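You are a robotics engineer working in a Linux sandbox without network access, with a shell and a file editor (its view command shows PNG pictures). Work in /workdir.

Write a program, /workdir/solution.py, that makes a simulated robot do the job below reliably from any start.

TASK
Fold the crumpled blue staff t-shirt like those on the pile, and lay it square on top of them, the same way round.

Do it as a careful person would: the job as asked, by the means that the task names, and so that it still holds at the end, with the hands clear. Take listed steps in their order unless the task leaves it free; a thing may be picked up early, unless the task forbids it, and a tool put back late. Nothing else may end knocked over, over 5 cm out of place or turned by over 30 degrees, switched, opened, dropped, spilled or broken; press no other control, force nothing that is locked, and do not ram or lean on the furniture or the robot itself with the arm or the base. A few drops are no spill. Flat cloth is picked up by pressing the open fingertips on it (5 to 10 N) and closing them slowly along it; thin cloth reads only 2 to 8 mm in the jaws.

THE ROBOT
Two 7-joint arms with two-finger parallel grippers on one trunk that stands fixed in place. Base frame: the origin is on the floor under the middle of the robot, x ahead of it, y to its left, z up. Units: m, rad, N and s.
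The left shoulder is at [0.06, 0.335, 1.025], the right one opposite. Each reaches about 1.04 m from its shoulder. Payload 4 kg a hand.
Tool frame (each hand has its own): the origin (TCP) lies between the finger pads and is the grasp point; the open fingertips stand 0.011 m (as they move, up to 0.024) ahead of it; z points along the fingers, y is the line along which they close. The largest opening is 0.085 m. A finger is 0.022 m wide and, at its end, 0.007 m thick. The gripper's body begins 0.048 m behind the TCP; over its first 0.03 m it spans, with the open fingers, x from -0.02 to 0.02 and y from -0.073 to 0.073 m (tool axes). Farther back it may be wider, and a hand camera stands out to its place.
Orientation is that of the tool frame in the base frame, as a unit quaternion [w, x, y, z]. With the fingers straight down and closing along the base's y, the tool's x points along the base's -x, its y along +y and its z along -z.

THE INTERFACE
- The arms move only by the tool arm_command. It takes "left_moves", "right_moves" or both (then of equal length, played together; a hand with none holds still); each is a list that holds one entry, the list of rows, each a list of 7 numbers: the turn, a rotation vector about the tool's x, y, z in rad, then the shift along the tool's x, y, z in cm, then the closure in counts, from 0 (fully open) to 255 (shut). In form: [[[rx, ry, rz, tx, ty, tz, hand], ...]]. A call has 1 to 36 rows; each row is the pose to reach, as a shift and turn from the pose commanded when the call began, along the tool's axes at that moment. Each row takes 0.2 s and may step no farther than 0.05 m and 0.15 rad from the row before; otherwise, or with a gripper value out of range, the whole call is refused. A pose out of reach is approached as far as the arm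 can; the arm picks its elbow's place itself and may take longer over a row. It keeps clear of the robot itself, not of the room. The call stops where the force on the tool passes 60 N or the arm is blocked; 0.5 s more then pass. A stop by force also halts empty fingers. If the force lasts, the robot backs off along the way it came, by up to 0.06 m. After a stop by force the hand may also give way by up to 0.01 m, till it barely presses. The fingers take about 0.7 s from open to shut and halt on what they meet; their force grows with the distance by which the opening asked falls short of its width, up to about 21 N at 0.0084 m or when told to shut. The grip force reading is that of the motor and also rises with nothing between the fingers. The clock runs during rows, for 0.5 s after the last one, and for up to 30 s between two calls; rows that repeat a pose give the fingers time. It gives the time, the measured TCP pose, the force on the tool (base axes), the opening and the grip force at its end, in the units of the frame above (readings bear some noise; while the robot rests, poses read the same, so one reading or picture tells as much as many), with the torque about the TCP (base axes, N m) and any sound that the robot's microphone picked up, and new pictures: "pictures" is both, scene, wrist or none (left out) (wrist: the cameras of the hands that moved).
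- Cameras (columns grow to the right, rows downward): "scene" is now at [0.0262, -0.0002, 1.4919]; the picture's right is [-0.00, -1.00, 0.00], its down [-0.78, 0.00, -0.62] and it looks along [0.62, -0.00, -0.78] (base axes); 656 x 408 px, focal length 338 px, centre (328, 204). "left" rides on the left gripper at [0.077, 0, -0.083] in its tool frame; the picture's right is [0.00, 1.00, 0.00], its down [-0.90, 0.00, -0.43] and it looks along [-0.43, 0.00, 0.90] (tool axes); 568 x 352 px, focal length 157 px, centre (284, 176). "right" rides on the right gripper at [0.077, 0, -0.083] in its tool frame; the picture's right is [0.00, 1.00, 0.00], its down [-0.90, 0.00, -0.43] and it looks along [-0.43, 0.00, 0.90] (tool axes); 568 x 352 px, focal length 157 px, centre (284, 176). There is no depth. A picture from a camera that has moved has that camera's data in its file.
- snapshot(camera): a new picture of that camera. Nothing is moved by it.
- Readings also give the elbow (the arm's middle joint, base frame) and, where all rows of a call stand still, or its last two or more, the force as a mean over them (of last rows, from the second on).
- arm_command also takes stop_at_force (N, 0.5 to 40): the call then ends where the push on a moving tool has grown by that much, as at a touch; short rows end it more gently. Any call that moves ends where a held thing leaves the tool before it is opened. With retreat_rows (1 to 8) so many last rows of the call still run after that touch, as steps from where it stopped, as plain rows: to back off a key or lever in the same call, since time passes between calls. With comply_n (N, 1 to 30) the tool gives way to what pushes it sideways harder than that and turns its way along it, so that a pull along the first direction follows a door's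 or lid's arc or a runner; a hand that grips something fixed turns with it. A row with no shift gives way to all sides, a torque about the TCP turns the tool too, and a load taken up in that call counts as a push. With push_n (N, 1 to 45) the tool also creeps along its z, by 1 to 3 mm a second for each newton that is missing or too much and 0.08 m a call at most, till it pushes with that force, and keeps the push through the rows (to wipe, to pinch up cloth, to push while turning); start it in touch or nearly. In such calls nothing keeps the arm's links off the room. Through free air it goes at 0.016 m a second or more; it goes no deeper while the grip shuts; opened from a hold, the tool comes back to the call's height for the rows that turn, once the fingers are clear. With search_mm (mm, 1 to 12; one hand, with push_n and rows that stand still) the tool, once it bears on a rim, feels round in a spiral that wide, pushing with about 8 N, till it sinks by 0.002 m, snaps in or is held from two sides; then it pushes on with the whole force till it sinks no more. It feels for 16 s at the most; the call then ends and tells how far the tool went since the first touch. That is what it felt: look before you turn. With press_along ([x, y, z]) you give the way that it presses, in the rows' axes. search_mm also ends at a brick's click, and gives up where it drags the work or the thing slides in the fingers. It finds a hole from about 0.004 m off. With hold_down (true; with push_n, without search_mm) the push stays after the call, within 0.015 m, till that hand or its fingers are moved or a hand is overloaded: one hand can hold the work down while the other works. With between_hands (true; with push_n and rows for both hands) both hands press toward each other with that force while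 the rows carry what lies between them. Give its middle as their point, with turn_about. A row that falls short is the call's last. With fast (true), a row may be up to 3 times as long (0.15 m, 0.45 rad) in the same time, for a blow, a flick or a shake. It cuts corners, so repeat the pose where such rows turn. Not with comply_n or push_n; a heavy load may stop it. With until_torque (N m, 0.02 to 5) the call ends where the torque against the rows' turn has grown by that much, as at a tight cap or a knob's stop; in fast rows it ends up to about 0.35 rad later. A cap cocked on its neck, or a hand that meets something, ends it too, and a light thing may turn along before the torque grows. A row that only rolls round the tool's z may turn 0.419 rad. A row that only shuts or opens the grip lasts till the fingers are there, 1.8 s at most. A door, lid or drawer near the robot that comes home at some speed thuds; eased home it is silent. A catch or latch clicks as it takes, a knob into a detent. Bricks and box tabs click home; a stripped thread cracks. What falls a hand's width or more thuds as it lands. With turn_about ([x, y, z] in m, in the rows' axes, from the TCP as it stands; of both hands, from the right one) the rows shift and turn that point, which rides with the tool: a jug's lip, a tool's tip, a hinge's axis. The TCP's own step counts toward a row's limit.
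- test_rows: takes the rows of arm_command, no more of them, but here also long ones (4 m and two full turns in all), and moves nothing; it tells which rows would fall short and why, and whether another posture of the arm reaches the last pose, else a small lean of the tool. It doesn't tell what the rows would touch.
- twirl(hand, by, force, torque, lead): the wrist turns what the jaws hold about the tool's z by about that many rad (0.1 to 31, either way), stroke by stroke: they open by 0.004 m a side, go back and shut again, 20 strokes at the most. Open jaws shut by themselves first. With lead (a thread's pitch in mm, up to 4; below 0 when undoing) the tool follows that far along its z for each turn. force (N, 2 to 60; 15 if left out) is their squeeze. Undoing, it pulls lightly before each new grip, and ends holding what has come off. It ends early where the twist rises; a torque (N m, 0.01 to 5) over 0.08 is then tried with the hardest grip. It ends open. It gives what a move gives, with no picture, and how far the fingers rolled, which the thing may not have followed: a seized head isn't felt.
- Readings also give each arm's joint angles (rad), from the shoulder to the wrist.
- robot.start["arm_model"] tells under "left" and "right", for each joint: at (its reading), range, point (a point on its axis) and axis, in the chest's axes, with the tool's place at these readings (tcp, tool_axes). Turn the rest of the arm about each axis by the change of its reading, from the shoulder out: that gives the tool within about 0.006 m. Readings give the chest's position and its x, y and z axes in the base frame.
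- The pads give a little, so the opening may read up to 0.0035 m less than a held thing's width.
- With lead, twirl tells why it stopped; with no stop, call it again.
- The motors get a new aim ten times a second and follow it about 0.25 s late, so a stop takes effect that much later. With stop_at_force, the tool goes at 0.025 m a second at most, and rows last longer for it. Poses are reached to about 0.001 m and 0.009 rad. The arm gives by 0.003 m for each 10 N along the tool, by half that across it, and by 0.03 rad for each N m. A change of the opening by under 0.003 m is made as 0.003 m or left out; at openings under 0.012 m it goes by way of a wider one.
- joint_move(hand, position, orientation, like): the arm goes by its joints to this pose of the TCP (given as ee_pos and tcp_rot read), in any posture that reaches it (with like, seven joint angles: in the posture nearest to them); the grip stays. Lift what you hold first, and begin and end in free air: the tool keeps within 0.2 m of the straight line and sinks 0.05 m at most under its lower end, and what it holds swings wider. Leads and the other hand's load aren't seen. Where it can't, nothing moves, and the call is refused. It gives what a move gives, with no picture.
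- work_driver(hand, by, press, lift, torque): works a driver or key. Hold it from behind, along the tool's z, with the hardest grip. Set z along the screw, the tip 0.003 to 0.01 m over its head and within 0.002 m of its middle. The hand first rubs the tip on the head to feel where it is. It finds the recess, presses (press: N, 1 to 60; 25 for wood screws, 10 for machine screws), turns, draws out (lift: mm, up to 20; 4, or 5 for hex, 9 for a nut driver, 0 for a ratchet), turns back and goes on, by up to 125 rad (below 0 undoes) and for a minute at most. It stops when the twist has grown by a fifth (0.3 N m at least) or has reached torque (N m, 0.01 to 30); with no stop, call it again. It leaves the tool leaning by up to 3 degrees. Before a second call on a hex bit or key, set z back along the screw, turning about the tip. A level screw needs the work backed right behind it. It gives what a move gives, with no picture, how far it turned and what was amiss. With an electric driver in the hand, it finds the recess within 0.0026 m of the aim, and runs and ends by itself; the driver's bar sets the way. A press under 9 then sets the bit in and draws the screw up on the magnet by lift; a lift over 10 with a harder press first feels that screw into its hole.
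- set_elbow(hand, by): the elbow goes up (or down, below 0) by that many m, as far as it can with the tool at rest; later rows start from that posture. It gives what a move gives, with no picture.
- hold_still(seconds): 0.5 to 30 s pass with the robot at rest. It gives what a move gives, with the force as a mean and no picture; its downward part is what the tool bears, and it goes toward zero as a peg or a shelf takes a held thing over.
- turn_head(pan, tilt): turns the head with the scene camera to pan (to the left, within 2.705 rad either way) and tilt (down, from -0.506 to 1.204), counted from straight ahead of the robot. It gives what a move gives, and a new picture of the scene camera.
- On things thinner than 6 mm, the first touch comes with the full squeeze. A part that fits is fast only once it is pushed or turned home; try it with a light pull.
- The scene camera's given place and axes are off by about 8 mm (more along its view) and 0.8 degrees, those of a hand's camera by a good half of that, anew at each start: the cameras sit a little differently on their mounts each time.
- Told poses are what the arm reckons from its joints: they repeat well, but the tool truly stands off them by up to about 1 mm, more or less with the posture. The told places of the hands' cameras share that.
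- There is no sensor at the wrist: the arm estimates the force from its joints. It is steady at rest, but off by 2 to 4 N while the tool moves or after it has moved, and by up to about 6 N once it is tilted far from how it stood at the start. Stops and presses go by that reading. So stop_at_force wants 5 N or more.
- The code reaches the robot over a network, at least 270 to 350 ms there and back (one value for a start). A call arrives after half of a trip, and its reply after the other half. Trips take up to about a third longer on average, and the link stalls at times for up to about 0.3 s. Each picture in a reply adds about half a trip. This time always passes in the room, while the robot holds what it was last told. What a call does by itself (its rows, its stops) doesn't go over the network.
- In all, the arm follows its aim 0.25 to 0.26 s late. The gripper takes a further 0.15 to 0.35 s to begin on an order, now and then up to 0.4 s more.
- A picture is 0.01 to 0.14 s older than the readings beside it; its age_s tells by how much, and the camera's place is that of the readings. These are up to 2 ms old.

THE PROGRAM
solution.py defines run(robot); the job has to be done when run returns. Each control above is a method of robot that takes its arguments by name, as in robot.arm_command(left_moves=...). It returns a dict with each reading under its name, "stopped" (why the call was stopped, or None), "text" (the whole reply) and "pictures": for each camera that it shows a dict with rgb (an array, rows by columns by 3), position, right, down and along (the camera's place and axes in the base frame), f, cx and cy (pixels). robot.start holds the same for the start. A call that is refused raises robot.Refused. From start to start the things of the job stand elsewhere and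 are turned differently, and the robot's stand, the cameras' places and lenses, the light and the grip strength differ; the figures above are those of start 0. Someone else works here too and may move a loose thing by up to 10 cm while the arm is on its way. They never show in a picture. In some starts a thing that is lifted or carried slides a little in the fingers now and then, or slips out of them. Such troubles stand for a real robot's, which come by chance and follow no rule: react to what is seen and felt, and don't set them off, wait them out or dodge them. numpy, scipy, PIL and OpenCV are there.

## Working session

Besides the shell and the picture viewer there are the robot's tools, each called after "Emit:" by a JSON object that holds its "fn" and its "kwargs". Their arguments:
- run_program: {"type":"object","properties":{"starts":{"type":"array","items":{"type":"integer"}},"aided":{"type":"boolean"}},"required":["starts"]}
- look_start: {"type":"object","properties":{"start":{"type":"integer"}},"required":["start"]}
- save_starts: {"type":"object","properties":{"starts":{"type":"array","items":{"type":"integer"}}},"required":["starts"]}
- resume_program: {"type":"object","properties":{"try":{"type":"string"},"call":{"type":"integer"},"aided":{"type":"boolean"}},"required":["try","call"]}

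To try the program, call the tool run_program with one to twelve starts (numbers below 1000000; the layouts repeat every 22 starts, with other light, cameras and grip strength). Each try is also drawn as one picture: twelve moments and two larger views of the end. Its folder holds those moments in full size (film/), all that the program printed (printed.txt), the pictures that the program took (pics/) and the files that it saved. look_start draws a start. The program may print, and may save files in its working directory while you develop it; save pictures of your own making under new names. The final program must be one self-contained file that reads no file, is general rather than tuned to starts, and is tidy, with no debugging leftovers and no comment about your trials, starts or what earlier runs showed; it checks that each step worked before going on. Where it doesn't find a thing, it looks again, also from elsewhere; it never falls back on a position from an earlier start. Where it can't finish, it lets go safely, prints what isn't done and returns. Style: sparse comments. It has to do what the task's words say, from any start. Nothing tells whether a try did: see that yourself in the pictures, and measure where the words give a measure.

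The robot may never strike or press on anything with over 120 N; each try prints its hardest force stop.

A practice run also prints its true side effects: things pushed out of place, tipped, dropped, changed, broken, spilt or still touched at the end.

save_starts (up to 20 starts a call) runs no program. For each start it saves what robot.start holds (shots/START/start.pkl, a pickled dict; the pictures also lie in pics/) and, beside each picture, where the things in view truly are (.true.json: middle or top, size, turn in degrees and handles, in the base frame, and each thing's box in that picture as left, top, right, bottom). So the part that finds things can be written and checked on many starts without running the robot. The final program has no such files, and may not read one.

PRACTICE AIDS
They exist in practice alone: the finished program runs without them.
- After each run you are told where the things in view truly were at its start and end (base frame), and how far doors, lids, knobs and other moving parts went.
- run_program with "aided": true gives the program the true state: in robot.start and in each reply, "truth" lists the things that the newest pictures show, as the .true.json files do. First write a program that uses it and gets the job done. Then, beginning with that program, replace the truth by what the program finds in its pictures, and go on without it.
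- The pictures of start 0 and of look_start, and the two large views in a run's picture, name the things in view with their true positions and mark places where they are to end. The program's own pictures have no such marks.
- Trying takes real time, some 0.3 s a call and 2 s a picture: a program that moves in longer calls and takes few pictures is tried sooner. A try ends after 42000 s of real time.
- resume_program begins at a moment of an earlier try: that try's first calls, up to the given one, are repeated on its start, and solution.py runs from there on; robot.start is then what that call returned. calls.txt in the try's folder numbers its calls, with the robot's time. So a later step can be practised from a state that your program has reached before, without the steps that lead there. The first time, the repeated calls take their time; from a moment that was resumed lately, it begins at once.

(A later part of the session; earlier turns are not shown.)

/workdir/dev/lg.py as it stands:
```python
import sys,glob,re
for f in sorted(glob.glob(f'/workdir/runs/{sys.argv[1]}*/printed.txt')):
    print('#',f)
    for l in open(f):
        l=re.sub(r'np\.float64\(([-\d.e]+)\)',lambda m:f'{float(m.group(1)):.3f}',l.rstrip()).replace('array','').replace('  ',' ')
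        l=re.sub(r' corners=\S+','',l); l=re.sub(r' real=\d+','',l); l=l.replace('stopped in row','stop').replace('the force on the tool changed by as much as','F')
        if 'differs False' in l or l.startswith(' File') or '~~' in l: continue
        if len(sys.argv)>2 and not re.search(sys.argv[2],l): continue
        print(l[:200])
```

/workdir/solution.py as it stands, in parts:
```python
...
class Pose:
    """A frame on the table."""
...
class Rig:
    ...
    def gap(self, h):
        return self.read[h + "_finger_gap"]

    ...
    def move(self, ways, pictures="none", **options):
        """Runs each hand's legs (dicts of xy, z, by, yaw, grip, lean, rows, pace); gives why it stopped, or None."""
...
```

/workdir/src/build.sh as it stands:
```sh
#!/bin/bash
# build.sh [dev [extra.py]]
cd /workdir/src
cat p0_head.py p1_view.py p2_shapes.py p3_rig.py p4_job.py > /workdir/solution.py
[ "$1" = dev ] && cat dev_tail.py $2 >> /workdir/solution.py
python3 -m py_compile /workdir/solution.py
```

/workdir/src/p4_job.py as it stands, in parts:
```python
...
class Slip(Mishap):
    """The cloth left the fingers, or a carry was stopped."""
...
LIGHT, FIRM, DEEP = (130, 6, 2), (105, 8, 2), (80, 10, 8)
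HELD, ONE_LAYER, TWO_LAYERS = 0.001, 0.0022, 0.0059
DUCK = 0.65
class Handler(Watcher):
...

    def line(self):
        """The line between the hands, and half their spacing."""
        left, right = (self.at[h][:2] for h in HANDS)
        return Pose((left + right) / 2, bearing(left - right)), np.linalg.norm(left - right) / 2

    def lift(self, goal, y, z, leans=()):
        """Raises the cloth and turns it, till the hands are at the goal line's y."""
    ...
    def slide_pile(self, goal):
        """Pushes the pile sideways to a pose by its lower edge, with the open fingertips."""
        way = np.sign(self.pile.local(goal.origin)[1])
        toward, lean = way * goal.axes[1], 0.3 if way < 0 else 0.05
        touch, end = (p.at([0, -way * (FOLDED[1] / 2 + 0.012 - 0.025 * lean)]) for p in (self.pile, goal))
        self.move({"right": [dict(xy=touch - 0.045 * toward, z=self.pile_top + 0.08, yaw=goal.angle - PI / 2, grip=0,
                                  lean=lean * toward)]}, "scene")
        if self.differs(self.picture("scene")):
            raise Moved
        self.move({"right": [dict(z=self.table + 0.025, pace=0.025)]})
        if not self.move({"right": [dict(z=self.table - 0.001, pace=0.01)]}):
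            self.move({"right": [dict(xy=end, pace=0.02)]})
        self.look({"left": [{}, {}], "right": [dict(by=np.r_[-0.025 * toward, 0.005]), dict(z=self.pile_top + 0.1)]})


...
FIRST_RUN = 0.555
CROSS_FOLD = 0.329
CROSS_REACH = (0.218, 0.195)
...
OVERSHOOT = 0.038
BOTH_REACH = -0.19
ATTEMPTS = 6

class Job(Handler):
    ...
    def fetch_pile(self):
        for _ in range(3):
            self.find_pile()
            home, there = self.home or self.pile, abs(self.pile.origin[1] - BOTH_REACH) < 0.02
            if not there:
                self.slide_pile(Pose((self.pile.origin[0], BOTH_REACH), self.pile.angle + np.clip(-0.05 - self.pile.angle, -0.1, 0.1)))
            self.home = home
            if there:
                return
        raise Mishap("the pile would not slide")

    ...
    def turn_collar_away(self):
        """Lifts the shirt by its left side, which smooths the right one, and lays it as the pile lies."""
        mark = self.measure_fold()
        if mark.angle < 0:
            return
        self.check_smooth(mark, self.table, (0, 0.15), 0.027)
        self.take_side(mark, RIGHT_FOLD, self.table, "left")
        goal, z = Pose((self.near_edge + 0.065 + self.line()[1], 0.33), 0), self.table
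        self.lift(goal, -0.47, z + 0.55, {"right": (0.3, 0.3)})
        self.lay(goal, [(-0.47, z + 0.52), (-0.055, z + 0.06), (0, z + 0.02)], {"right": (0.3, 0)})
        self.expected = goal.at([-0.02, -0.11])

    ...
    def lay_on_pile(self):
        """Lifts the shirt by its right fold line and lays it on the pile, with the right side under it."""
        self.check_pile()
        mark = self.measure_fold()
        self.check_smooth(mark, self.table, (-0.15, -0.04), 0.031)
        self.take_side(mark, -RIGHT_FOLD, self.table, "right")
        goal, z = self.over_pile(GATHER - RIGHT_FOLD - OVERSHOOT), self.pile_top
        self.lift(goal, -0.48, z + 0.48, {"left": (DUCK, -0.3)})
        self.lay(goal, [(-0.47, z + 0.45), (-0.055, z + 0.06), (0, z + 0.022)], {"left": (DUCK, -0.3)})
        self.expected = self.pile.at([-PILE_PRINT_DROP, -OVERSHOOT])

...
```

```bash
cd /workdir; python3 dev/lg.py 03[67] 'find_pile|inspect|slide_pile.*0\.7[34]' | cut -c1-130; cat dev/fin.py | head -40
```

```text
# /workdir/runs/036_start1/printed.txt
 == find_pile None (([ 0.708, -0.503]), 1.600)
 == find_pile None (([ 0.707, -0.502]), 1.700)
[slide_pile] t=153.7 | r [ 0.708 -0.698 0.74 ] e=2/7 F=[ 1. -0. 2.] g=85.2
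[slide_pile] t=158.9 | r [ 0.698 -0.342 0.74 ] e=2/1 F=[ 1. -2. -0.] g=85.2
 == find_pile None (([ 0.706, -0.181]), 0.000)
 == inspect None ((([0.039, 0.01 ]), 0.700), (([ 0.706, -0.181]), 0.000))
[slide_pile] t=306.4 | r [0.704 0.009 0.745] e=5/5 F=[-1. -0. 8.] g=85.2
[slide_pile] t=311.1 | r [ 0.704 -0.355 0.738] e=4/10 F=[1. 6. 6.] g=85.7
 == inspect None ((([0.039, 0.01 ]), 0.700), (([ 0.713, -0.499]), 2.700))
# /workdir/runs/036_start3/printed.txt
 == find_pile None (([ 0.709, -0.504]), 1.100)
 == find_pile None (([ 0.71 , -0.503]), 1.600)
[slide_pile] t=183.0 | r [ 0.712 -0.7  0.741] e=1/10 F=[ 1. -1. -0.] g=85.1
[slide_pile] t=187.4 | r [ 0.702 -0.342 0.738] e=3/12 F=[ 0. -2. -1.] g=85.1
 == find_pile None (([ 0.707, -0.184]), -0.100)
 == inspect None ((([ 0.045, -0.  ]), -0.900), (([ 0.707, -0.184]), -0.100))
[slide_pile] t=338.6 | r [0.707 0.005 0.746] e=6/4 F=[-1. -1. 7.] g=85.5
[slide_pile] t=343.2 | r [ 0.707 -0.355 0.739] e=4/5 F=[2. 6. 2.] g=85.1
 == inspect None ((([ 0.045, -0.  ]), -0.900), (([ 0.713, -0.492]), 2.000))
# /workdir/runs/036_start7/printed.txt
 == find_pile None (([ 0.707, -0.503]), 1.500)
 == find_pile None (([ 0.707, -0.503]), 1.500)
[slide_pile] t=209.6 | r [ 0.709 -0.699 0.741] e=1/2 F=[0. 0. 2.] g=85.3
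[slide_pile] t=214.0 | r [ 0.699 -0.341 0.74 ] e=0/5 F=[-1. -0. -1.] g=85.3
 == find_pile None (([ 0.703, -0.184]), 0.400)
 == inspect None ((([0.044, 0.002]), -0.900), (([ 0.703, -0.184]), 0.400))
[slide_pile] t=358.1 | r [0.701 0.005 0.746] e=6/9 F=[-1. -0. 8.] g=85.7
[slide_pile] t=362.7 | r [ 0.705 -0.353 0.738] e=6/13 F=[0. 6. 5.] g=86.8
 == inspect None ((([0.044, 0.002]), -0.900), (([ 0.714, -0.491]), 3.100))
# /workdir/runs/036_start9/printed.txt
 == find_pile None (([ 0.706, -0.502]), 1.100)
 == find_pile None (([ 0.709, -0.503]), 1.300)
[slide_pile] t=377.0 | r [ 0.71 -0.699 0.74 ] e=0/6 F=[ 1. -1. 0.] g=85.1
[slide_pile] t=382.2 | r [ 0.703 -0.341 0.737] e=3/7 F=[ 1. -2. -0.] g=85.1
 == find_pile None (([ 0.711, -0.183]), -0.600)
 == inspect None ((([0.044, 0.003]), -1.000), (([ 0.711, -0.183]), -0.600))
[slide_pile] t=535.5 | r [0.711 0.007 0.746] e=6/15 F=[-1. -3. 10.] g=85.8
[slide_pile] t=540.2 | r [ 0.705 -0.356 0.738] e=4/8 F=[2. 3. 3.] g=86.1
 == inspect None ((([0.044, 0.003]), -1.000), (([ 0.71 , -0.492]), 0.300))
# /workdir/runs/037_start22/printed.txt
 == find_pile None (([ 0.707, -0.502]), 1.800)
 == find_pile None (([ 0.708, -0.503]), 1.700)
[slide_pile] t=143.9 | r [ 0.71 -0.699 0.74 ] e=1/3 F=[ 1. -1. 1.] g=85.1
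[slide_pile] t=148.4 | r [ 0.701 -0.341 0.741] e=2/4 F=[ 2. -3. 1.] g=85.1
 == find_pile None (([ 0.705, -0.183]), 0.200)
 == inspect None ((([0.043, 0.011]), -1.100), (([ 0.705, -0.183]), 0.200))
[slide_pile] t=321.5 | r [0.703 0.006 0.745] e=5/9 F=[-1. -1. 10.] g=85.6
[slide_pile] t=326.2 | r [ 0.708 -0.354 0.736] e=7/16 F=[1. 5. 7.] g=86.7
 == inspect None ((([0.043, 0.011]), -1.100), (([ 0.716, -0.49 ]), 2.000))
# /workdir/runs/037_start24/printed.txt
 == find_pile None (([ 0.709, -0.503]), 1.600)
 == find_pile None (([ 0.709, -0.503]), 1.500)
[slide_pile] t=438.6 | r [ 0.711 -0.7  0.741] e=3/11 F=[ 1. -0. 2.] g=85.0
[slide_pile] t=443.1 | r [ 0.7  -0.34  0.736] e=3/6 F=[ 1. -2. 4.] g=85.0
 == find_pile None (([ 0.706, -0.183]), 0.300)
 == inspect None ((([0.048, 0.005]), -2.800), (([ 0.706, -0.183]), 0.300))
[slide_pile] t=598.3 | r [0.705 0.008 0.746] e=7/10 F=[-1. -2. 11.] g=85.4
[slide_pile] t=603.1 | r [ 0.707 -0.352 0.737] e=7/15 F=[-1. 7. 8.] g=87.7
 == inspect None ((([0.048, 0.005]), -2.800), (([ 0.718, -0.485]), 3.600))
# /workdir/runs/037_start27/printed.txt
 == find_pile None (([ 0.713, -0.508]), 1.300)
 == find_pile None (([ 0.708, -0.503]), 1.400)
[slide_pile] t=299.2 | r [ 0.71 -0.699 0.74 ] e=1/12 F=[-0. -1. 4.] g=85.2
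[slide_pile] t=304.4 | r [ 0.702 -0.342 0.74 ] e=2/9 F=[ 1. -0. 0.] g=85.2
 == find_pile None (([ 0.706, -0.182]), -0.000)
 == inspect None ((([0.043, 0.003]), 2.600), (([ 0.706, -0.182]), -0.000))
[slide_pile] t=462.5 | r [0.706 0.008 0.745] e=6/9 F=[-2. -1. 8.] g=85.7
[slide_pile] t=467.2 | r [ 0.708 -0.354 0.737] e=7/16 F=[-0. 6. 7.] g=87.2
 == inspect None ((([0.043, 0.003]), 2.600), (([ 0.716, -0.491]), 2.300))
# /workdir/runs/037_start28/printed.txt
 == find_pile None (([ 0.707, -0.404]), 1.400)
 == find_pile None (([ 0.709, -0.405]), 1.500)
[slide_pile] t=227.7 | r [ 0.711 -0.601 0.739] e=1/7 F=[1. 0. 1.] g=85.1
[slide_pile] t=231.4 | r [ 0.702 -0.34  0.739] e=1/4 F=[-0. -1. -0.] g=85.1
 == find_pile None (([ 0.705, -0.183]), 0.200)
 == inspect None ((([ 0.043, -0.002]), -1.000), (([ 0.705, -0.183]), 0.200))
[slide_pile] t=371.4 | r [0.704 0.006 0.745] e=5/11 F=[-1. -3. 7.] g=85.1
[slide_pile] t=375.1 | r [ 0.707 -0.256 0.738] e=5/10 F=[1. 3. 6.] g=86.0
 == inspect None ((([ 0.043, -0.002]), -1.000), (([ 0.713, -0.398]), 2.200))
# /workdir/runs/037_start30/printed.txt
 == find_pile None (([ 0.707, -0.553]), 2.100)
 == find_pile None (([ 0.706, -0.552]), 2.200)
[slide_pile] t=292.0 | r [ 0.711 -0.748 0.861] e=2/5 F=[-0. 1. 0.] g=85.2
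[slide_pile] t=294.7 | r [ 0.712 -0.748 0.767] e=2/7 F=[ 0. -0. 0.] g=85.2
[slide_pile] t=296.2 | r [ 0.71 -0.748 0.744] e=4/10 F=[ 1. -0. 3.] g=85.2
[slide_pile] t=302.0 | r [ 0.7  -0.342 0.736] e=5/9 F=[-0. 1. 2.] g=85.2
 == find_pile None (([ 0.707, -0.184]), -0.600)
 == inspect None ((([0.046, 0.002]), 1.100), (([ 0.707, -0.184]), -0.600))
[slide_pile] t=452.2 | r [0.707 0.004 0.746] e=6/2 F=[-1. 0. 7.] g=85.6
[slide_pile] t=457.3 | r [ 0.702 -0.405 0.738] e=3/6 F=[0. 4. 6.] g=86.0
 == inspect None ((([0.046, 0.002]), 1.100), (([ 0.711, -0.542]), 2.500))
# /workdir/runs/037_start35/printed.txt
 == find_pile None (([ 0.702, -0.547]), 1.600)
 == find_pile None (([ 0.708, -0.552]), 1.900)
[slide_pile] t=221.0 | r [ 0.71 -0.746 0.859] e=2/7 F=[ 2. 1. -1.] g=85.1
[slide_pile] t=223.1 | r [ 0.71 -0.747 0.766] e=1/6 F=[ 2. 0. -1.] g=85.1
[slide_pile] t=224.6 | r [ 0.71 -0.748 0.743] e=4/12 F=[-1. 2. 6.] g=85.1
[slide_pile] t=229.7 | r [ 0.699 -0.339 0.736] e=4/9 F=[ 2. 1. -1.] g=85.1
 == find_pile None (([ 0.705, -0.184]), 0.300)
 == inspect None ((([0.039, 0.003]), -2.300), (([ 0.705, -0.184]), 0.300))
[slide_pile] t=385.6 | r [0.702 0.006 0.745] e=6/11 F=[-0. 1. 8.] g=85.5
[slide_pile] t=390.7 | r [ 0.707 -0.403 0.738] e=6/8 F=[-0. 9. 7.] g=85.5
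 == inspect None ((([0.039, 0.003]), -2.300), (([ 0.707, -0.533]), -2.000))
"""fin.py run [run...]: overhead looks (after cross, S, A, B) and the side close-up, one row a run"""
import sys,glob,os
from vis import *
rows=[]
for r in sys.argv[1:]:
  for run in sorted(glob.glob(f'/workdir/runs/{r}*')):
    fs=[f for f in sorted(glob.glob(run+'/pics/*_left.png')+glob.glob(run+'/pics/*_right.png')) if int(os.path.basename(f)[:3])>5]
    ims=[]
    pick=fs[:4]+fs[-1:] if len(fs)>4 else fs
    if os.environ.get('LAST'): pick=[f for f in fs if f.endswith('left.png')][-3:-1]+[f for f in fs if f.endswith('right.png')][-3:-1]+fs[-1:]
    for k,f in enumerate(pick):
        p=load(f); c=np.array(p['position']); n=os.path.basename(f)[:-4]
        if c[2]<1.05: t=cv2.resize(p['rgb'][60:270,140:430],(470,340),interpolation=cv2.INTER_CUBIC)
        else:
            z=0.80 if n.endswith('right') else 0.75
            t=top(p,z=z,x=(0.44,0.98),y=(c[1]-0.27,c[1]+0.27),res=0.54/340)[:340,:340]
        t=np.ascontiguousarray(t); cv2.putText(t,f'{os.path.basename(run)} {n}',(40,t.shape[0]-6),0,0.45,(255,0,255),1); ims.append(t)
    rows.append(np.hstack([np.pad(i,((0,340-i.shape[0]),(0,0),(0,0))) for i in ims]))
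w=max(r.shape[1] for r in rows)
Image.fromarray(np.vstack([np.pad(r,((0,0),(0,w-r.shape[1]),(0,0))) for r in rows])).save('/workdir/pics/t.png')
```

```bash
cd /workdir/src; python3 - <<'EOF'
s=open('p4_job.py').read()
def rep(a,b):
    global s
    assert s.count(a)==1,(a,s.count(a))
    s=s.replace(a,b)
rep("CROSS_FOLD = 0.329","CROSS_FOLD = 0.335")
rep("HELD, ONE_LAYER, TWO_LAYERS = 0.001, 0.0022, 0.0059","HELD, ONE_LAYER, TWO_LAYERS, TWO_TAUT = 0.001, 0.0022, 0.0059, 0.0052")
rep('''    def line(self):
''','''    def check_doubled(self, h):
        if self.gap(h) < TWO_TAUT:
            raise Slip("the lower layer slipped from the fingers")

    def line(self):
''')
rep('''        self.lift(goal, -0.47, z + 0.55, {"right": (0.3, 0.3)})
''','''        self.lift(goal, -0.47, z + 0.55, {"right": (0.3, 0.3)})
        self.check_doubled("left")
''')
rep('''        self.lift(goal, -0.48, z + 0.48, {"left": (DUCK, -0.3)})
''','''        self.lift(goal, -0.48, z + 0.48, {"left": (DUCK, -0.3)})
        self.check_doubled("right")
''')
rep('''            self.move({"right": [dict(xy=end, pace=0.02)]})
''','''            self.move({"right": [dict(xy=touch - 0.012 * toward, pace=0.015), dict(xy=touch + 0.018 * toward, pace=0.004),
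                                 dict(xy=end, pace=0.02)]})
''')
rep('''            home, there = self.home or self.pile, abs(self.pile.origin[1] - BOTH_REACH) < 0.02
            if not there:
                self.slide_pile(Pose((self.pile.origin[0], BOTH_REACH), self.pile.angle + np.clip(-0.05 - self.pile.angle, -0.1, 0.1)))
''','''            home = self.home or Pose(self.pile.origin, self.pile.angle + np.clip(PILE_ANGLE - self.pile.angle, -0.1, 0.1))
            there = abs(self.pile.origin[1] - BOTH_REACH) < 0.02
            if not there:
                self.slide_pile(Pose((self.pile.origin[0], BOTH_REACH), home.angle))
''')
rep("BOTH_REACH = -0.19\n","BOTH_REACH, PILE_ANGLE = -0.19, -0.05\n")
open('p4_job.py','w').write(s)
EOF
./build.sh dev; python3 t_mock.py 0 all 2>&1 | tail -8 | cut -c1-200; cp ../solution.py ../dev/sol_038.py
```

```text
    job.measure_fold=lambda:S.Pose([0.69,0.11],np.pi/2); job.turn_collar_away()
                                                         ~~~~~~~~~~~~~~~~~~~~^^
  File "/workdir/solution.py", line 1001, in turn_collar_away
    self.check_doubled("left")
    ~~~~~~~~~~~~~~~~~~^^^^^^^^
  File "/workdir/solution.py", line 709, in check_doubled
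    raise Slip("the lower layer slipped from the fingers")
solution.Slip: the lower layer slipped from the fingers
```

```bash
cd /workdir/src; cat t_mock.py
```

```text
"""Dry run on saved pictures: checks the code paths and the rows' limits."""
import sys,pickle,os; sys.path.insert(0,'/workdir/dev'); sys.path.insert(0,'/workdir')
from vis import load
from mock import Mock
import numpy as np
os.makedirs('/tmp/mock',exist_ok=True); os.chdir('/tmp/mock')
import solution as S
S.DEV_PICS=False; S.relief=lambda v,s,l:l[:2]
s=int(sys.argv[1]); R='/workdir/runs/'
class M(Mock):
    def __init__(m,i):
        super().__init__(i); m.w=0; m.scene=load(f'{R}018_start{i}/pics/006_scene.png'); m.next=[R+f+'.png' for f in ('017_start3/pics/014_scene','flat')]; m.r['stopped']=None; m.r.pop('truth')
    def arm_command(m,**k):
        r=super().arm_command(**k); r['stopped']=None; r['pictures']={'scene':m.scene}
        if k.get('pictures')=='wrist':
            r['pictures']={h:load(f'{R}018_start{s}/pics/00{2+m.w%2}_{h}.png') for h in ('left','right')}; m.w+=1
        return r
    def turn_head(m,**k): return dict(m.r,pictures={'scene':load(f'{R}018_start{s}/pics/001_scene.png')})
m=M(s); job=S.Job(m); job.home,job.covered=None,False
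job.survey(); job.tried=[]
if len(sys.argv)>2:
    job.spread_once()
    for f in ('017_start3/pics/014_scene','017_start0/pics/014_scene','006_start0/pics/013_scene','007_start0/pics/027_scene'):
        print('#########',f); m.scene=load(R+f+'.png'); job.see(m.scene); job.tried=[]; job.spread_once()
    S.TWO_LAYERS=0.001
    job.fold_across(S.Pose([0.73,0.42],np.pi/2)); job.fold_drop=0.135
    job.slide_pile(S.Pose((0.71,-0.19),0.02)); job.pile=S.Pose([0.71,-0.19],0.02); job.swept=False; job.sweep_flap(S.Pose([0.75,0.42],np.pi/2),(S.MAP[...,0]<0.94)); print(job.mark(0.773,np.array([0.66,-0.5]))[0].origin)
    job.measure_fold=lambda:S.Pose([0.69,0.11],np.pi/2); job.turn_collar_away()
    job.measure_fold=lambda:S.Pose([0.63,0.22],0.02); job.check_pile=lambda:0; job.lay_on_pile()
    job.mark=lambda z,n:(S.Pose([0.665,-0.22],0.02),0); job.fold_left_side(); job.slide_pile(S.Pose((0.71,-0.5),0))
else:
    job.corner_spots(job.shirt())
if len(sys.argv)>2:
    print('#### uncover'); m.scene=load(R+'023_start0/pics/091_scene.png'); job.see(m.scene); job.pile=S.Pose([0.702,-0.188],0.07); job.home=S.Pose([0.71,-0.5],0.02)
    try: job.start_over()
    except S.Mishap as e: print('MISHAP',e)
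    for h in ('left','right'): job.drag_out(h); job.look()
```

```bash
cd /workdir/src; sed -i 's/S.TWO_LAYERS=0.001/S.TWO_LAYERS=S.TWO_TAUT=0.001/' t_mock.py; python3 t_mock.py 0 all 2>&1 | grep -vE '^\[|^  ==|^      ' | tail -8 | cut -c1-200
```

```text
######### 017_start3/pics/014_scene
######### 017_start0/pics/014_scene
######### 006_start0/pics/013_scene
######### 007_start0/pics/027_scene
#### uncover
MISHAP the shirt would not come off the pile
```

Emit:
{"fn": "run_program", "kwargs": {"starts": [11,12,14,15,16,17], "aided": true}}

```text
start 11: the program ran to its end; ended at 376 s after 94 calls; force stops 0; side effects: none; picture: runs/038_start11/film.png
truly, at the start (base frame, m): blue staff t-shirt middle [0.717, 0.032, 0.761], its own corners (two of the hem, then the upper outer ends) [[0.64, -0.076, 0.742], [0.647, -0.109, 0.742], [0.588, 0.124, 0.742], [0.661, 0.254, 0.747]], the middle of its top edge [0.797, 0.201, 0.745], 27% lying open
truly, at the end (base frame, m): blue staff t-shirt middle [0.699, -0.497, 0.793], its own corners (two of the hem, then the upper outer ends) [[0.825, -0.475, 0.781], [0.836, -0.551, 0.781], [0.741, -0.456, 0.78], [0.756, -0.521, 0.783]], the middle of its top edge [0.883, -0.511, 0.781], 29% lying open; folded blue t-shirt middle [0.714, -0.502, 0.769], turned -92.0 degrees; folded blue t-shirt middle [0.719, -0.51, 0.749], turned -94.0 degrees
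 | r [ 0.416 -0.677  1.047] e=5/7 F=[-1. -1.  0.] g=41.6
      corners=[[0.855,-0.319,0.797],[0.853,-0.041,0.797],[0.531,-0.056,0.803],[0.542,-0.317,0.815]] top_z=0.834 own_corners=[[0.813,-0.163,0.781],[0.828,-0.238,0.781],[0.728,-0.148,0.78],[0.746,-0.211,0.783]] lies_open=0.29 neck=[0.873,-0.195,0.781]
[mark] t=337.0 real=4085  | r [ 0.598 -0.185  1.086] e=3/9 F=[-1.  2. -0.] g=85.2
  == mark (array([ 0.664, -0.178]), np.float64(2.4)) 
[check_smooth] t=338.7 real=4087  | r [ 0.646 -0.106  1.084] e=1/4 F=[-1.  0. -0.] g=85.2
[check_smooth] t=340.5 real=4088  | r [ 0.711 -0.202  1.085] e=1/5 F=[-1. -0. -0.] g=85.2
[check_smooth] t=342.6 real=4089  | r [ 0.59  -0.241  1.084] e=1/7 F=[-1.  0. -0.] g=85.2
  == check_smooth 0.04400000000000004 
  == inspect None ((array([ 0.036, -0.006]), np.float64(-1.7)), (array([ 0.7  , -0.182]), np.float64(0.7)))
[slide_pile] t=346.6 real=4092  | r [0.703 0.007 0.86 ] e=2/6 F=[-1. -1.  1.] g=85.2
  == differs False 
[slide_pile] t=348.7 real=4094  | r [0.7   0.008 0.766] e=1/11 F=[ 0.  1. -0.] g=85.2
[slide_pile] t=350.1 real=4094  | r [0.7   0.008 0.745] e=6/6 F=[-3. -1.  9.] g=85.6
[slide_pile] t=356.4 real=4163  | r [ 0.715 -0.356  0.738] e=4/11 F=[1. 5. 7.] g=86.0
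[look] t=360.5 real=4197  | l [0.48  0.62  1.051] e=1/9 F=[-1.  0.  2.] g=41.2 | r [ 0.416 -0.683  1.045] e=7/10 F=[-0.  0.  1.] g=85.2
      corners=[[0.86,-0.633,0.796],[0.87,-0.355,0.797],[0.548,-0.356,0.803],[0.547,-0.618,0.815]] top_z=0.833 own_corners=[[0.825,-0.475,0.781],[0.836,-0.551,0.781],[0.741,-0.456,0.78],[0.756,-0.521,0.783]] lies_open=0.29 neck=[0.883,-0.511,0.781]
[mark] t=364.4 real=4200  | r [ 0.606 -0.502  1.086] e=2/6 F=[-2. -0. -1.] g=85.2
  == mark (array([ 0.676, -0.483]), np.float64(0.2)) 
  == inspect None ((array([ 0.036, -0.006]), np.float64(-1.7)), (array([ 0.711, -0.489]), np.float64(-1.5)))
[look] t=367.6 real=4202  | l [0.48  0.62  1.051] e=1/9 F=[-1. -0.  1.] g=41.2 | r [ 0.419 -0.678  1.049] e=2/9 F=[-1. -0.  0.] g=85.2
      corners=[[0.86,-0.633,0.796],[0.87,-0.355,0.797],[0.548,-0.356,0.803],[0.547,-0.618,0.815]] top_z=0.833 own_corners=[[0.825,-0.475,0.781],[0.836,-0.551,0.781],[0.741,-0.456,0.78],[0.756,-0.521,0.783]] lies_open=0.29 neck=[0.883,-0.511,0.781]
[closeups] t=372.9 real=4205  | r [ 0.42 -0.68  1.05] e=1/9 F=[-1. -0.  1.] g=85.2 | l [ 0.71  -0.09   0.953] e=3/5 F=[-3. -0. -2.] g=85.2
[closeups] t=375.7 real=4207  | l [ 0.71  -0.09   0.799] e=2/5 F=[-2.  0. -5.] g=85.2
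Done: the shirt lies folded on the pile.

start 12: the program ran to its end; ended at 394 s after 99 calls; force stops 0; side effects: none; picture: runs/038_start12/film.png
truly, at the start (base frame, m): blue staff t-shirt middle [0.666, 0.032, 0.761], its own corners (two of the hem, then the upper outer ends) [[0.577, -0.066, 0.742], [0.58, -0.1, 0.742], [0.549, 0.139, 0.742], [0.636, 0.259, 0.747]], the middle of its top edge [0.765, 0.191, 0.745], 27% lying open; folded blue t-shirt middle [0.71, -0.504, 0.769], turned -89.0 degrees; folded blue t-shirt middle [0.716, -0.512, 0.749], turned -91.0 degrees
truly, at the end (base frame, m): blue staff t-shirt middle [0.69, -0.5, 0.793], its own corners (two of the hem, then the upper outer ends) [[0.828, -0.472, 0.781], [0.837, -0.552, 0.78], [0.716, -0.462, 0.793], [0.742, -0.526, 0.794]], the middle of its top edge [0.872, -0.505, 0.781], 29% lying open; folded blue t-shirt middle [0.711, -0.5, 0.769], turned -92.0 degrees; folded blue t-shirt middle [0.716, -0.508, 0.749], turned -94.0 degrees
41.6 | r [ 0.42 -0.68  1.05] e=0/4 F=[-0. -1. -1.] g=41.9
      corners=[[0.853,-0.319,0.793],[0.851,-0.042,0.796],[0.529,-0.06,0.806],[0.527,-0.32,0.804]] top_z=0.826 own_corners=[[0.819,-0.156,0.781],[0.832,-0.237,0.781],[0.707,-0.152,0.793],[0.736,-0.215,0.794]] lies_open=0.29 neck=[0.865,-0.187,0.781]
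[mark] t=352.4 real=4208  | r [ 0.6   -0.184  1.085] e=2/5 F=[ 0. -1. -2.] g=85.1
  == mark (array([ 0.66 , -0.181]), np.float64(0.6)) 
[check_smooth] t=354.0 real=4210  | r [ 0.649 -0.109  1.085] e=2/5 F=[-0.  1. -1.] g=85.1
[check_smooth] t=356.6 real=4211  | r [ 0.714 -0.203  1.085] e=1/6 F=[-1. -0. -1.] g=85.1
[check_smooth] t=358.4 real=4213  | r [ 0.594 -0.243  1.085] e=1/5 F=[ 0. -0.  0.] g=85.1
  == check_smooth 0.038000000000000034 
  == inspect None ((array([ 0.044, -0.001]), np.float64(-0.1)), (array([ 0.703, -0.182]), np.float64(0.5)))
[slide_pile] t=362.9 real=4216  | r [0.705 0.005 0.861] e=3/2 F=[-1. -1. -2.] g=85.1
  == differs False 
[slide_pile] t=365.4 real=4217  | r [0.704 0.009 0.766] e=2/4 F=[ 0. -0. -1.] g=85.1
[slide_pile] t=366.9 real=4218  | r [0.703 0.009 0.745] e=5/7 F=[-2. -1.  7.] g=85.7
[slide_pile] t=373.1 real=4291  | r [ 0.716 -0.354  0.738] e=5/8 F=[-1.  5.  4.] g=85.7
[look] t=377.7 real=4310  | l [0.479 0.622 1.05 ] e=2/7 F=[1. 1. 0.] g=41.6 | r [ 0.418 -0.684  1.047] e=5/3 F=[-0. -1. -0.] g=85.1
      corners=[[0.853,-0.636,0.793],[0.865,-0.359,0.794],[0.543,-0.36,0.806],[0.528,-0.62,0.803]] top_z=0.825 own_corners=[[0.828,-0.472,0.781],[0.837,-0.552,0.78],[0.716,-0.462,0.793],[0.742,-0.526,0.794]] lies_open=0.29 neck=[0.872,-0.505,0.781]
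[mark] t=382.3 real=4313  | r [ 0.606 -0.501  1.085] e=1/5 F=[-0. -0. -1.] g=85.1
  == mark (array([ 0.668, -0.487]), np.float64(-2.1)) 
  == inspect None ((array([ 0.044, -0.001]), np.float64(-0.1)), (array([ 0.711, -0.49 ]), np.float64(-2.2)))
[look] t=385.5 real=4315  | l [0.48  0.619 1.05 ] e=1/7 F=[ 1. -1.  0.] g=41.6 | r [ 0.421 -0.68   1.05 ] e=1/6 F=[-0. -1. -2.] g=85.1
      corners=[[0.853,-0.636,0.793],[0.865,-0.359,0.794],[0.543,-0.36,0.806],[0.528,-0.62,0.803]] top_z=0.825 own_corners=[[0.828,-0.472,0.781],[0.837,-0.552,0.78],[0.716,-0.462,0.793],[0.742,-0.526,0.794]] lies_open=0.29 neck=[0.872,-0.505,0.781]
[closeups] t=390.6 real=4318  | r [ 0.422 -0.68   1.05 ] e=2/6 F=[-1. -1. -2.] g=85.1 | l [ 0.712 -0.089  0.945] e=5/12 F=[ 1.  0. -0.] g=85.1
[closeups] t=393.6 real=4319  | l [ 0.711 -0.091  0.8  ] e=2/6 F=[4. 2. 0.] g=85.1
Done: the shirt lies folded on the pile.

start 14: the program ran to its end; ended at 844 s after 211 calls; force stops 0; side effects: none; picture: runs/038_start14/film.png
truly, at the start (base frame, m): blue staff t-shirt middle [0.703, 0.121, 0.761], its own corners (two of the hem, then the upper outer ends) [[0.623, 0.015, 0.742], [0.629, -0.018, 0.742], [0.577, 0.217, 0.742], [0.653, 0.344, 0.747]], the middle of its top edge [0.787, 0.288, 0.745], 27% lying open
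truly, at the end (base frame, m): blue staff t-shirt middle [0.693, -0.408, 0.79], its own corners (two of the hem, then the upper outer ends) [[0.822, -0.404, 0.781], [0.854, -0.483, 0.781], [0.747, -0.371, 0.78], [0.723, -0.442, 0.784]], the middle of its top edge [0.874, -0.401, 0.781], 30% lying open; folded blue t-shirt middle [0.709, -0.402, 0.769], turned -91.0 degrees; folded blue t-shirt middle [0.715, -0.409, 0.749], turned -93.0 degrees
0 F=[-3. -1.  0.] g=42.0 | r [ 0.424 -0.682  1.051] e=4/5 F=[0. 0. 1.] g=41.6
      corners=[[0.851,-0.335,0.787],[0.852,-0.039,0.788],[0.53,-0.046,0.797],[0.538,-0.318,0.802]] top_z=0.821 own_corners=[[0.815,-0.183,0.781],[0.848,-0.261,0.781],[0.739,-0.152,0.78],[0.717,-0.223,0.784]] lies_open=0.3 neck=[0.866,-0.178,0.781]
[mark] t=805.9 real=8065  | r [ 0.593 -0.185  1.085] e=3/5 F=[-1. -1.  1.] g=85.1
  == mark (array([ 0.658, -0.178]), np.float64(2.6)) 
[check_smooth] t=807.6 real=8067  | r [ 0.645 -0.109  1.084] e=1/4 F=[0. 1. 1.] g=85.1
[check_smooth] t=810.2 real=8069  | r [ 0.711 -0.203  1.085] e=1/3 F=[1. 1. 0.] g=85.1
[check_smooth] t=812.2 real=8070  | r [ 0.591 -0.243  1.085] e=0/6 F=[-1.  0.  0.] g=85.1
  == check_smooth 0.038000000000000034 
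  == inspect None ((array([ 0.041, -0.009]), np.float64(-2.9)), (array([ 0.7  , -0.185]), np.float64(-0.3)))
[slide_pile] t=816.7 real=8074  | r [0.702 0.004 0.86 ] e=1/2 F=[ 2. -0. -0.] g=85.1
  == differs False 
[slide_pile] t=818.8 real=8075  | r [0.702 0.004 0.766] e=1/4 F=[0. 1. 0.] g=85.1
[slide_pile] t=820.2 real=8076  | r [0.702 0.004 0.745] e=6/7 F=[-2.  0.  7.] g=85.8
[slide_pile] t=825.5 real=8130  | r [ 0.717 -0.256  0.739] e=5/11 F=[1. 4. 5.] g=85.8
[look] t=830.7 real=8146  | l [0.479 0.621 1.05 ] e=1/10 F=[-0. -0. -0.] g=42.0 | r [ 0.42  -0.684  1.045] e=7/6 F=[2. 1. 2.] g=85.1
      corners=[[0.855,-0.557,0.786],[0.862,-0.26,0.789],[0.54,-0.261,0.797],[0.542,-0.534,0.802]] top_z=0.821 own_corners=[[0.822,-0.404,0.781],[0.854,-0.483,0.781],[0.747,-0.371,0.78],[0.723,-0.442,0.784]] lies_open=0.3 neck=[0.874,-0.401,0.781]
[mark] t=834.5 real=8149  | r [ 0.603 -0.401  1.085] e=1/9 F=[ 0.  0. -0.] g=85.1
  == mark (array([ 0.665, -0.394]), np.float64(1.4)) 
  == inspect None ((array([ 0.041, -0.009]), np.float64(-2.9)), (array([ 0.707, -0.403]), np.float64(-1.5)))
[look] t=837.4 real=8151  | l [0.479 0.621 1.05 ] e=1/10 F=[-0.  0. -0.] g=42.0 | r [ 0.42 -0.68  1.05] e=0/12 F=[2. 1. 1.] g=85.1
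      corners=[[0.855,-0.557,0.786],[0.862,-0.26,0.789],[0.54,-0.261,0.797],[0.542,-0.534,0.802]] top_z=0.821 own_corners=[[0.822,-0.404,0.781],[0.854,-0.483,0.781],[0.747,-0.371,0.78],[0.723,-0.442,0.784]] lies_open=0.3 neck=[0.874,-0.401,0.781]
[closeups] t=841.6 real=8154  | r [ 0.42 -0.68  1.05] e=1/9 F=[0. 1. 1.] g=85.1 | l [ 0.706 -0.002  0.945] e=5/10 F=[-2.  1. -2.] g=84.7
[closeups] t=843.7 real=8155  | l [ 0.707 -0.001  0.8  ] e=2/6 F=[-2.  2. -4.] g=84.7
Done: the shirt lies folded on the pile.

start 15: the program ran to its end; ended at 345 s after 84 calls; force stops 0; side effects: none; picture: runs/038_start15/film.png
truly, at the start (base frame, m): blue staff t-shirt middle [0.659, 0.051, 0.761], its own corners (two of the hem, then the upper outer ends) [[0.586, -0.06, 0.742], [0.594, -0.092, 0.742], [0.527, 0.138, 0.742], [0.594, 0.271, 0.747]], the middle of its top edge [0.732, 0.223, 0.745], 27% lying open
truly, at the end (base frame, m): blue staff t-shirt middle [0.687, -0.499, 0.79], its own corners (two of the hem, then the upper outer ends) [[0.81, -0.45, 0.783], [0.817, -0.527, 0.781], [0.731, -0.459, 0.78], [0.757, -0.528, 0.789]], the middle of its top edge [0.885, -0.524, 0.781], 31% lying open; folded blue t-shirt middle [0.708, -0.499, 0.769], turned -92.0 degrees; folded blue t-shirt middle [0.713, -0.507, 0.749], turned -94.0 degrees
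.865,-0.315,0.783],[0.848,-0.038,0.788],[0.519,-0.054,0.803],[0.527,-0.333,0.795]] top_z=0.816 own_corners=[[0.801,-0.135,0.783],[0.813,-0.212,0.781],[0.723,-0.148,0.78],[0.753,-0.216,0.789]] lies_open=0.31 neck=[0.88,-0.205,0.781]
[mark] t=303.1 real=3387  | r [ 0.598 -0.185  1.084] e=2/8 F=[ 0. -3.  1.] g=85.2
  == mark (array([ 0.655, -0.19 ]), np.float64(0.9)) 
[check_smooth] t=304.8 real=3388  | r [ 0.648 -0.109  1.083] e=2/7 F=[ 3. -3. -1.] g=85.2
[check_smooth] t=307.3 real=3391  | r [ 0.712 -0.203  1.085] e=1/7 F=[ 1. -2. -1.] g=85.2
[check_smooth] t=309.3 real=3392  | r [ 0.591 -0.242  1.086] e=1/5 F=[ 3. -1.  0.] g=85.2
  == check_smooth 0.02400000000000002 
  == inspect None ((array([0.046, 0.006]), np.float64(-0.6)), (array([ 0.701, -0.183]), np.float64(0.3)))
[slide_pile] t=313.8 real=3396  | r [0.703 0.005 0.862] e=2/3 F=[ 1. -1. -1.] g=85.2
  == differs False 
[slide_pile] t=316.4 real=3397  | r [0.701 0.007 0.765] e=2/4 F=[ 2. -2. -1.] g=85.2
[slide_pile] t=317.8 real=3398  | r [0.701 0.007 0.745] e=6/7 F=[-2. -3.  8.] g=85.6
[slide_pile] t=324.0 real=3520  | r [ 0.714 -0.354  0.738] e=6/8 F=[0. 5. 5.] g=86.0
[look] t=328.6 real=3547  | l [0.478 0.62  1.049] e=3/6 F=[-1. -0. -1.] g=42.4 | r [ 0.42  -0.684  1.045] e=6/7 F=[-1. -2.  0.] g=85.2
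      corners=[[0.865,-0.634,0.783],[0.861,-0.356,0.788],[0.531,-0.355,0.804],[0.526,-0.634,0.795]] top_z=0.815 own_corners=[[0.81,-0.45,0.783],[0.817,-0.527,0.781],[0.731,-0.459,0.78],[0.757,-0.528,0.789]] lies_open=0.31 neck=[0.885,-0.524,0.781]
      pile [0.708, -0.499, 0.769] -92.0
[mark] t=333.2 real=3550  | r [ 0.601 -0.503  1.085] e=1/6 F=[ 2. -1.  0.] g=85.2
  == mark (array([ 0.66 , -0.497]), np.float64(-1.9)) 
  == inspect None ((array([0.046, 0.006]), np.float64(-0.6)), (array([ 0.706, -0.492]), np.float64(-2.5)))
[look] t=336.4 real=3553  | l [0.48 0.62 1.05] e=0/6 F=[-1. -1. -0.] g=42.4 | r [ 0.42  -0.68   1.051] e=1/4 F=[ 0. -3. -1.] g=85.2
      corners=[[0.865,-0.634,0.783],[0.861,-0.356,0.788],[0.531,-0.355,0.804],[0.526,-0.634,0.795]] top_z=0.815 own_corners=[[0.81,-0.45,0.783],[0.817,-0.527,0.781],[0.731,-0.459,0.78],[0.757,-0.528,0.789]] lies_open=0.31 neck=[0.885,-0.524,0.781]
      pile [0.708, -0.499, 0.769] -92.0
[closeups] t=341.6 real=3556  | r [ 0.42  -0.68   1.051] e=1/6 F=[ 0. -2. -1.] g=85.2 | l [ 0.71  -0.09   0.951] e=4/4 F=[-2. -1.  1.] g=85.2
[closeups] t=344.4 real=3559  | l [ 0.704 -0.093  0.799] e=2/11 F=[-1.  1.  1.] g=85.2
Done: the shirt lies folded on the pile.

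start 16: the program ran to its end; ended at 436 s after 110 calls; force stops 0; side effects: none; picture: runs/038_start16/film.png
truly, at the start (base frame, m): blue staff t-shirt middle [0.682, 0.027, 0.761], its own corners (two of the hem, then the upper outer ends) [[0.602, -0.078, 0.742], [0.607, -0.111, 0.742], [0.557, 0.124, 0.742], [0.634, 0.251, 0.747]], the middle of its top edge [0.768, 0.193, 0.745], 27% lying open
truly, at the end (base frame, m): blue staff t-shirt middle [0.697, -0.502, 0.789], its own corners (two of the hem, then the upper outer ends) [[0.85, -0.43, 0.781], [0.832, -0.556, 0.786], [0.749, -0.454, 0.78], [0.754, -0.539, 0.785]], the middle of its top edge [0.881, -0.513, 0.781], 30% lying open; folded blue t-shirt middle [0.711, -0.5, 0.769], turned -92.0 degrees; folded blue t-shirt middle [0.717, -0.508, 0.749], turned -94.0 degrees
2.] g=42.0 | r [ 0.421 -0.681  1.048] e=2/11 F=[ 0. -1.  0.] g=41.7
      corners=[[0.863,-0.328,0.797],[0.854,-0.038,0.794],[0.527,-0.056,0.805],[0.529,-0.321,0.81]] top_z=0.818 own_corners=[[0.84,-0.114,0.781],[0.827,-0.24,0.786],[0.74,-0.141,0.78],[0.749,-0.226,0.785]] lies_open=0.3 neck=[0.874,-0.195,0.781]
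[mark] t=393.9 real=4267  | r [ 0.599 -0.183  1.085] e=1/4 F=[ 0. -2.  0.] g=84.9
  == mark (array([ 0.66 , -0.185]), np.float64(1.1)) 
[check_smooth] t=395.6 real=4268  | r [ 0.649 -0.108  1.086] e=1/2 F=[-0. -3. -1.] g=84.9
[check_smooth] t=398.2 real=4270  | r [ 0.714 -0.202  1.085] e=1/4 F=[ 0. -3. -1.] g=84.9
[check_smooth] t=400.3 real=4272  | r [ 0.594 -0.242  1.085] e=1/6 F=[-0. -3.  0.] g=85.2
  == check_smooth 0.026000000000000023 
  == inspect None ((array([0.043, 0.002]), np.float64(-0.9)), (array([ 0.703, -0.183]), np.float64(0.2)))
[slide_pile] t=404.8 real=4275  | r [0.705 0.007 0.862] e=2/4 F=[ 2. -3. -1.] g=84.9
  == differs False 
[slide_pile] t=406.7 real=4276  | r [0.705 0.007 0.767] e=1/5 F=[ 1. -2. -0.] g=84.9
[slide_pile] t=408.2 real=4277  | r [0.705 0.007 0.745] e=6/6 F=[-1. -3.  5.] g=85.5
[slide_pile] t=414.5 real=4340  | r [ 0.716 -0.354  0.738] e=4/6 F=[2. 1. 4.] g=85.2
[look] t=419.2 real=4358  | l [0.481 0.621 1.05 ] e=2/3 F=[-1. -0.  1.] g=42.0 | r [ 0.42  -0.683  1.046] e=5/6 F=[ 0. -1. -0.] g=84.9
      corners=[[0.865,-0.645,0.797],[0.866,-0.355,0.794],[0.539,-0.362,0.805],[0.531,-0.626,0.81]] top_z=0.818 own_corners=[[0.85,-0.43,0.781],[0.832,-0.556,0.786],[0.749,-0.454,0.78],[0.754,-0.539,0.785]] lies_open=0.3 neck=[0.881,-0.513,0.781]
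[mark] t=423.9 real=4361  | r [ 0.603 -0.5    1.086] e=2/3 F=[ 1. -1. -0.] g=84.9
  == mark (array([ 0.668, -0.496]), np.float64(-1.6)) 
  == inspect None ((array([0.043, 0.002]), np.float64(-0.9)), (array([ 0.711, -0.495]), np.float64(-2.5)))
[look] t=427.1 real=4364  | l [0.482 0.621 1.05 ] e=2/3 F=[-0. -0. -2.] g=42.0 | r [ 0.421 -0.679  1.049] e=2/6 F=[ 1. -3. -2.] g=84.9
      corners=[[0.865,-0.645,0.797],[0.866,-0.355,0.794],[0.539,-0.362,0.805],[0.531,-0.626,0.81]] top_z=0.818 own_corners=[[0.85,-0.43,0.781],[0.832,-0.556,0.786],[0.749,-0.454,0.78],[0.754,-0.539,0.785]] lies_open=0.3 neck=[0.881,-0.513,0.781]
[closeups] t=432.6 real=4367  | r [ 0.421 -0.679  1.049] e=2/4 F=[ 1. -1.  0.] g=84.9 | l [ 0.711 -0.094  0.951] e=1/4 F=[-0. -0. -1.] g=85.2
[closeups] t=435.4 real=4369  | l [ 0.71  -0.095  0.8  ] e=1/3 F=[ 0. -1. -1.] g=85.2
Done: the shirt lies folded on the pile.

start 17: the program ran to its end; ended at 465 s after 111 calls; force stops 0; side effects: none; picture: runs/038_start17/film.png
truly, at the start (base frame, m): blue staff t-shirt middle [0.684, 0.048, 0.761], its own corners (two of the hem, then the upper outer ends) [[0.618, -0.066, 0.742], [0.627, -0.099, 0.742], [0.548, 0.128, 0.742], [0.608, 0.264, 0.747]], the middle of its top edge [0.748, 0.224, 0.745], 27% lying open
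truly, at the end (base frame, m): blue staff t-shirt middle [0.692, -0.5, 0.791], its own corners (two of the hem, then the upper outer ends) [[0.837, -0.431, 0.781], [0.824, -0.55, 0.783], [0.719, -0.454, 0.78], [0.767, -0.529, 0.785]], the middle of its top edge [0.875, -0.514, 0.781], 30% lying open; folded blue t-shirt middle [0.717, -0.501, 0.769], turned -92.0 degrees; folded blue t-shirt middle [0.723, -0.509, 0.749], turned -94.0 degrees
11 F=[ 0. -0.  0.] g=41.5 | r [ 0.422 -0.68   1.05 ] e=2/3 F=[1. 1. 0.] g=42.0
      corners=[[0.85,-0.315,0.786],[0.827,-0.035,0.787],[0.526,-0.048,0.804],[0.512,-0.323,0.793]] top_z=0.819 own_corners=[[0.823,-0.117,0.781],[0.812,-0.237,0.783],[0.705,-0.143,0.78],[0.754,-0.217,0.785]] lies_open=0.29 neck=[0.862,-0.199,0.781]
[mark] t=422.9 real=4521  | r [ 0.598 -0.18   1.084] e=1/2 F=[-1.  0. -1.] g=85.3
  == mark (array([ 0.651, -0.182]), np.float64(2.3)) 
[check_smooth] t=424.6 real=4523  | r [ 0.647 -0.103  1.083] e=2/3 F=[ 0.  1. -1.] g=85.3
[check_smooth] t=427.2 real=4524  | r [ 0.713 -0.198  1.084] e=2/3 F=[1. 1. 0.] g=85.3
[check_smooth] t=429.2 real=4526  | r [ 0.593 -0.239  1.084] e=1/2 F=[2. 0. 0.] g=85.3
  == check_smooth 0.03600000000000003 
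  == inspect None ((array([ 0.05, -0.  ]), np.float64(-1.9)), (array([ 0.701, -0.18 ]), np.float64(0.4)))
[slide_pile] t=433.7 real=4529  | r [0.702 0.009 0.859] e=1/6 F=[-0.  1.  2.] g=85.3
  == differs False 
[slide_pile] t=435.8 real=4530  | r [0.702 0.009 0.765] e=1/3 F=[0. 2. 1.] g=85.3
[slide_pile] t=437.2 real=4531  | r [0.702 0.01  0.745] e=6/5 F=[-2. -1.  9.] g=85.6
[slide_pile] t=443.6 real=4591  | r [ 0.718 -0.354  0.737] e=5/11 F=[1. 6. 8.] g=85.6
[look] t=448.2 real=4609  | l [0.481 0.62  1.051] e=1/9 F=[-0.  0. -2.] g=41.5 | r [ 0.421 -0.684  1.046] e=6/6 F=[ 1.  1. -1.] g=85.3
      corners=[[0.861,-0.628,0.798],[0.854,-0.359,0.791],[0.542,-0.356,0.805],[0.522,-0.631,0.793]] top_z=0.819 own_corners=[[0.837,-0.431,0.781],[0.824,-0.55,0.783],[0.719,-0.454,0.78],[0.767,-0.529,0.785]] lies_open=0.3 neck=[0.875,-0.514,0.781]
[mark] t=452.9 real=4612  | r [ 0.603 -0.501  1.085] e=2/7 F=[0. 1. 1.] g=85.3
  == mark (array([ 0.665, -0.492]), np.float64(1.2)) 
  == inspect None ((array([ 0.05, -0.  ]), np.float64(-1.9)), (array([ 0.715, -0.491]), np.float64(-0.7)))
[look] t=456.2 real=4615  | l [0.481 0.62  1.051] e=1/9 F=[-1.  0. -2.] g=41.5 | r [ 0.422 -0.68   1.05 ] e=2/6 F=[1. 1. 0.] g=85.3
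      corners=[[0.861,-0.628,0.798],[0.854,-0.359,0.791],[0.542,-0.356,0.805],[0.522,-0.631,0.793]] top_z=0.819 own_corners=[[0.837,-0.431,0.781],[0.824,-0.55,0.783],[0.719,-0.454,0.78],[0.767,-0.529,0.785]] lies_open=0.3 neck=[0.875,-0.514,0.781]
[closeups] t=462.1 real=4618  | r [ 0.42 -0.68  1.05] e=1/5 F=[ 2.  1. -0.] g=85.3 | l [ 0.715 -0.092  0.953] e=3/5 F=[ 0.  0. -3.] g=85.3
[closeups] t=464.3 real=4620  | l [ 0.716 -0.091  0.8  ] e=1/6 F=[-0. -2. -3.] g=85.3
Done: the shirt lies folded on the pile.
```

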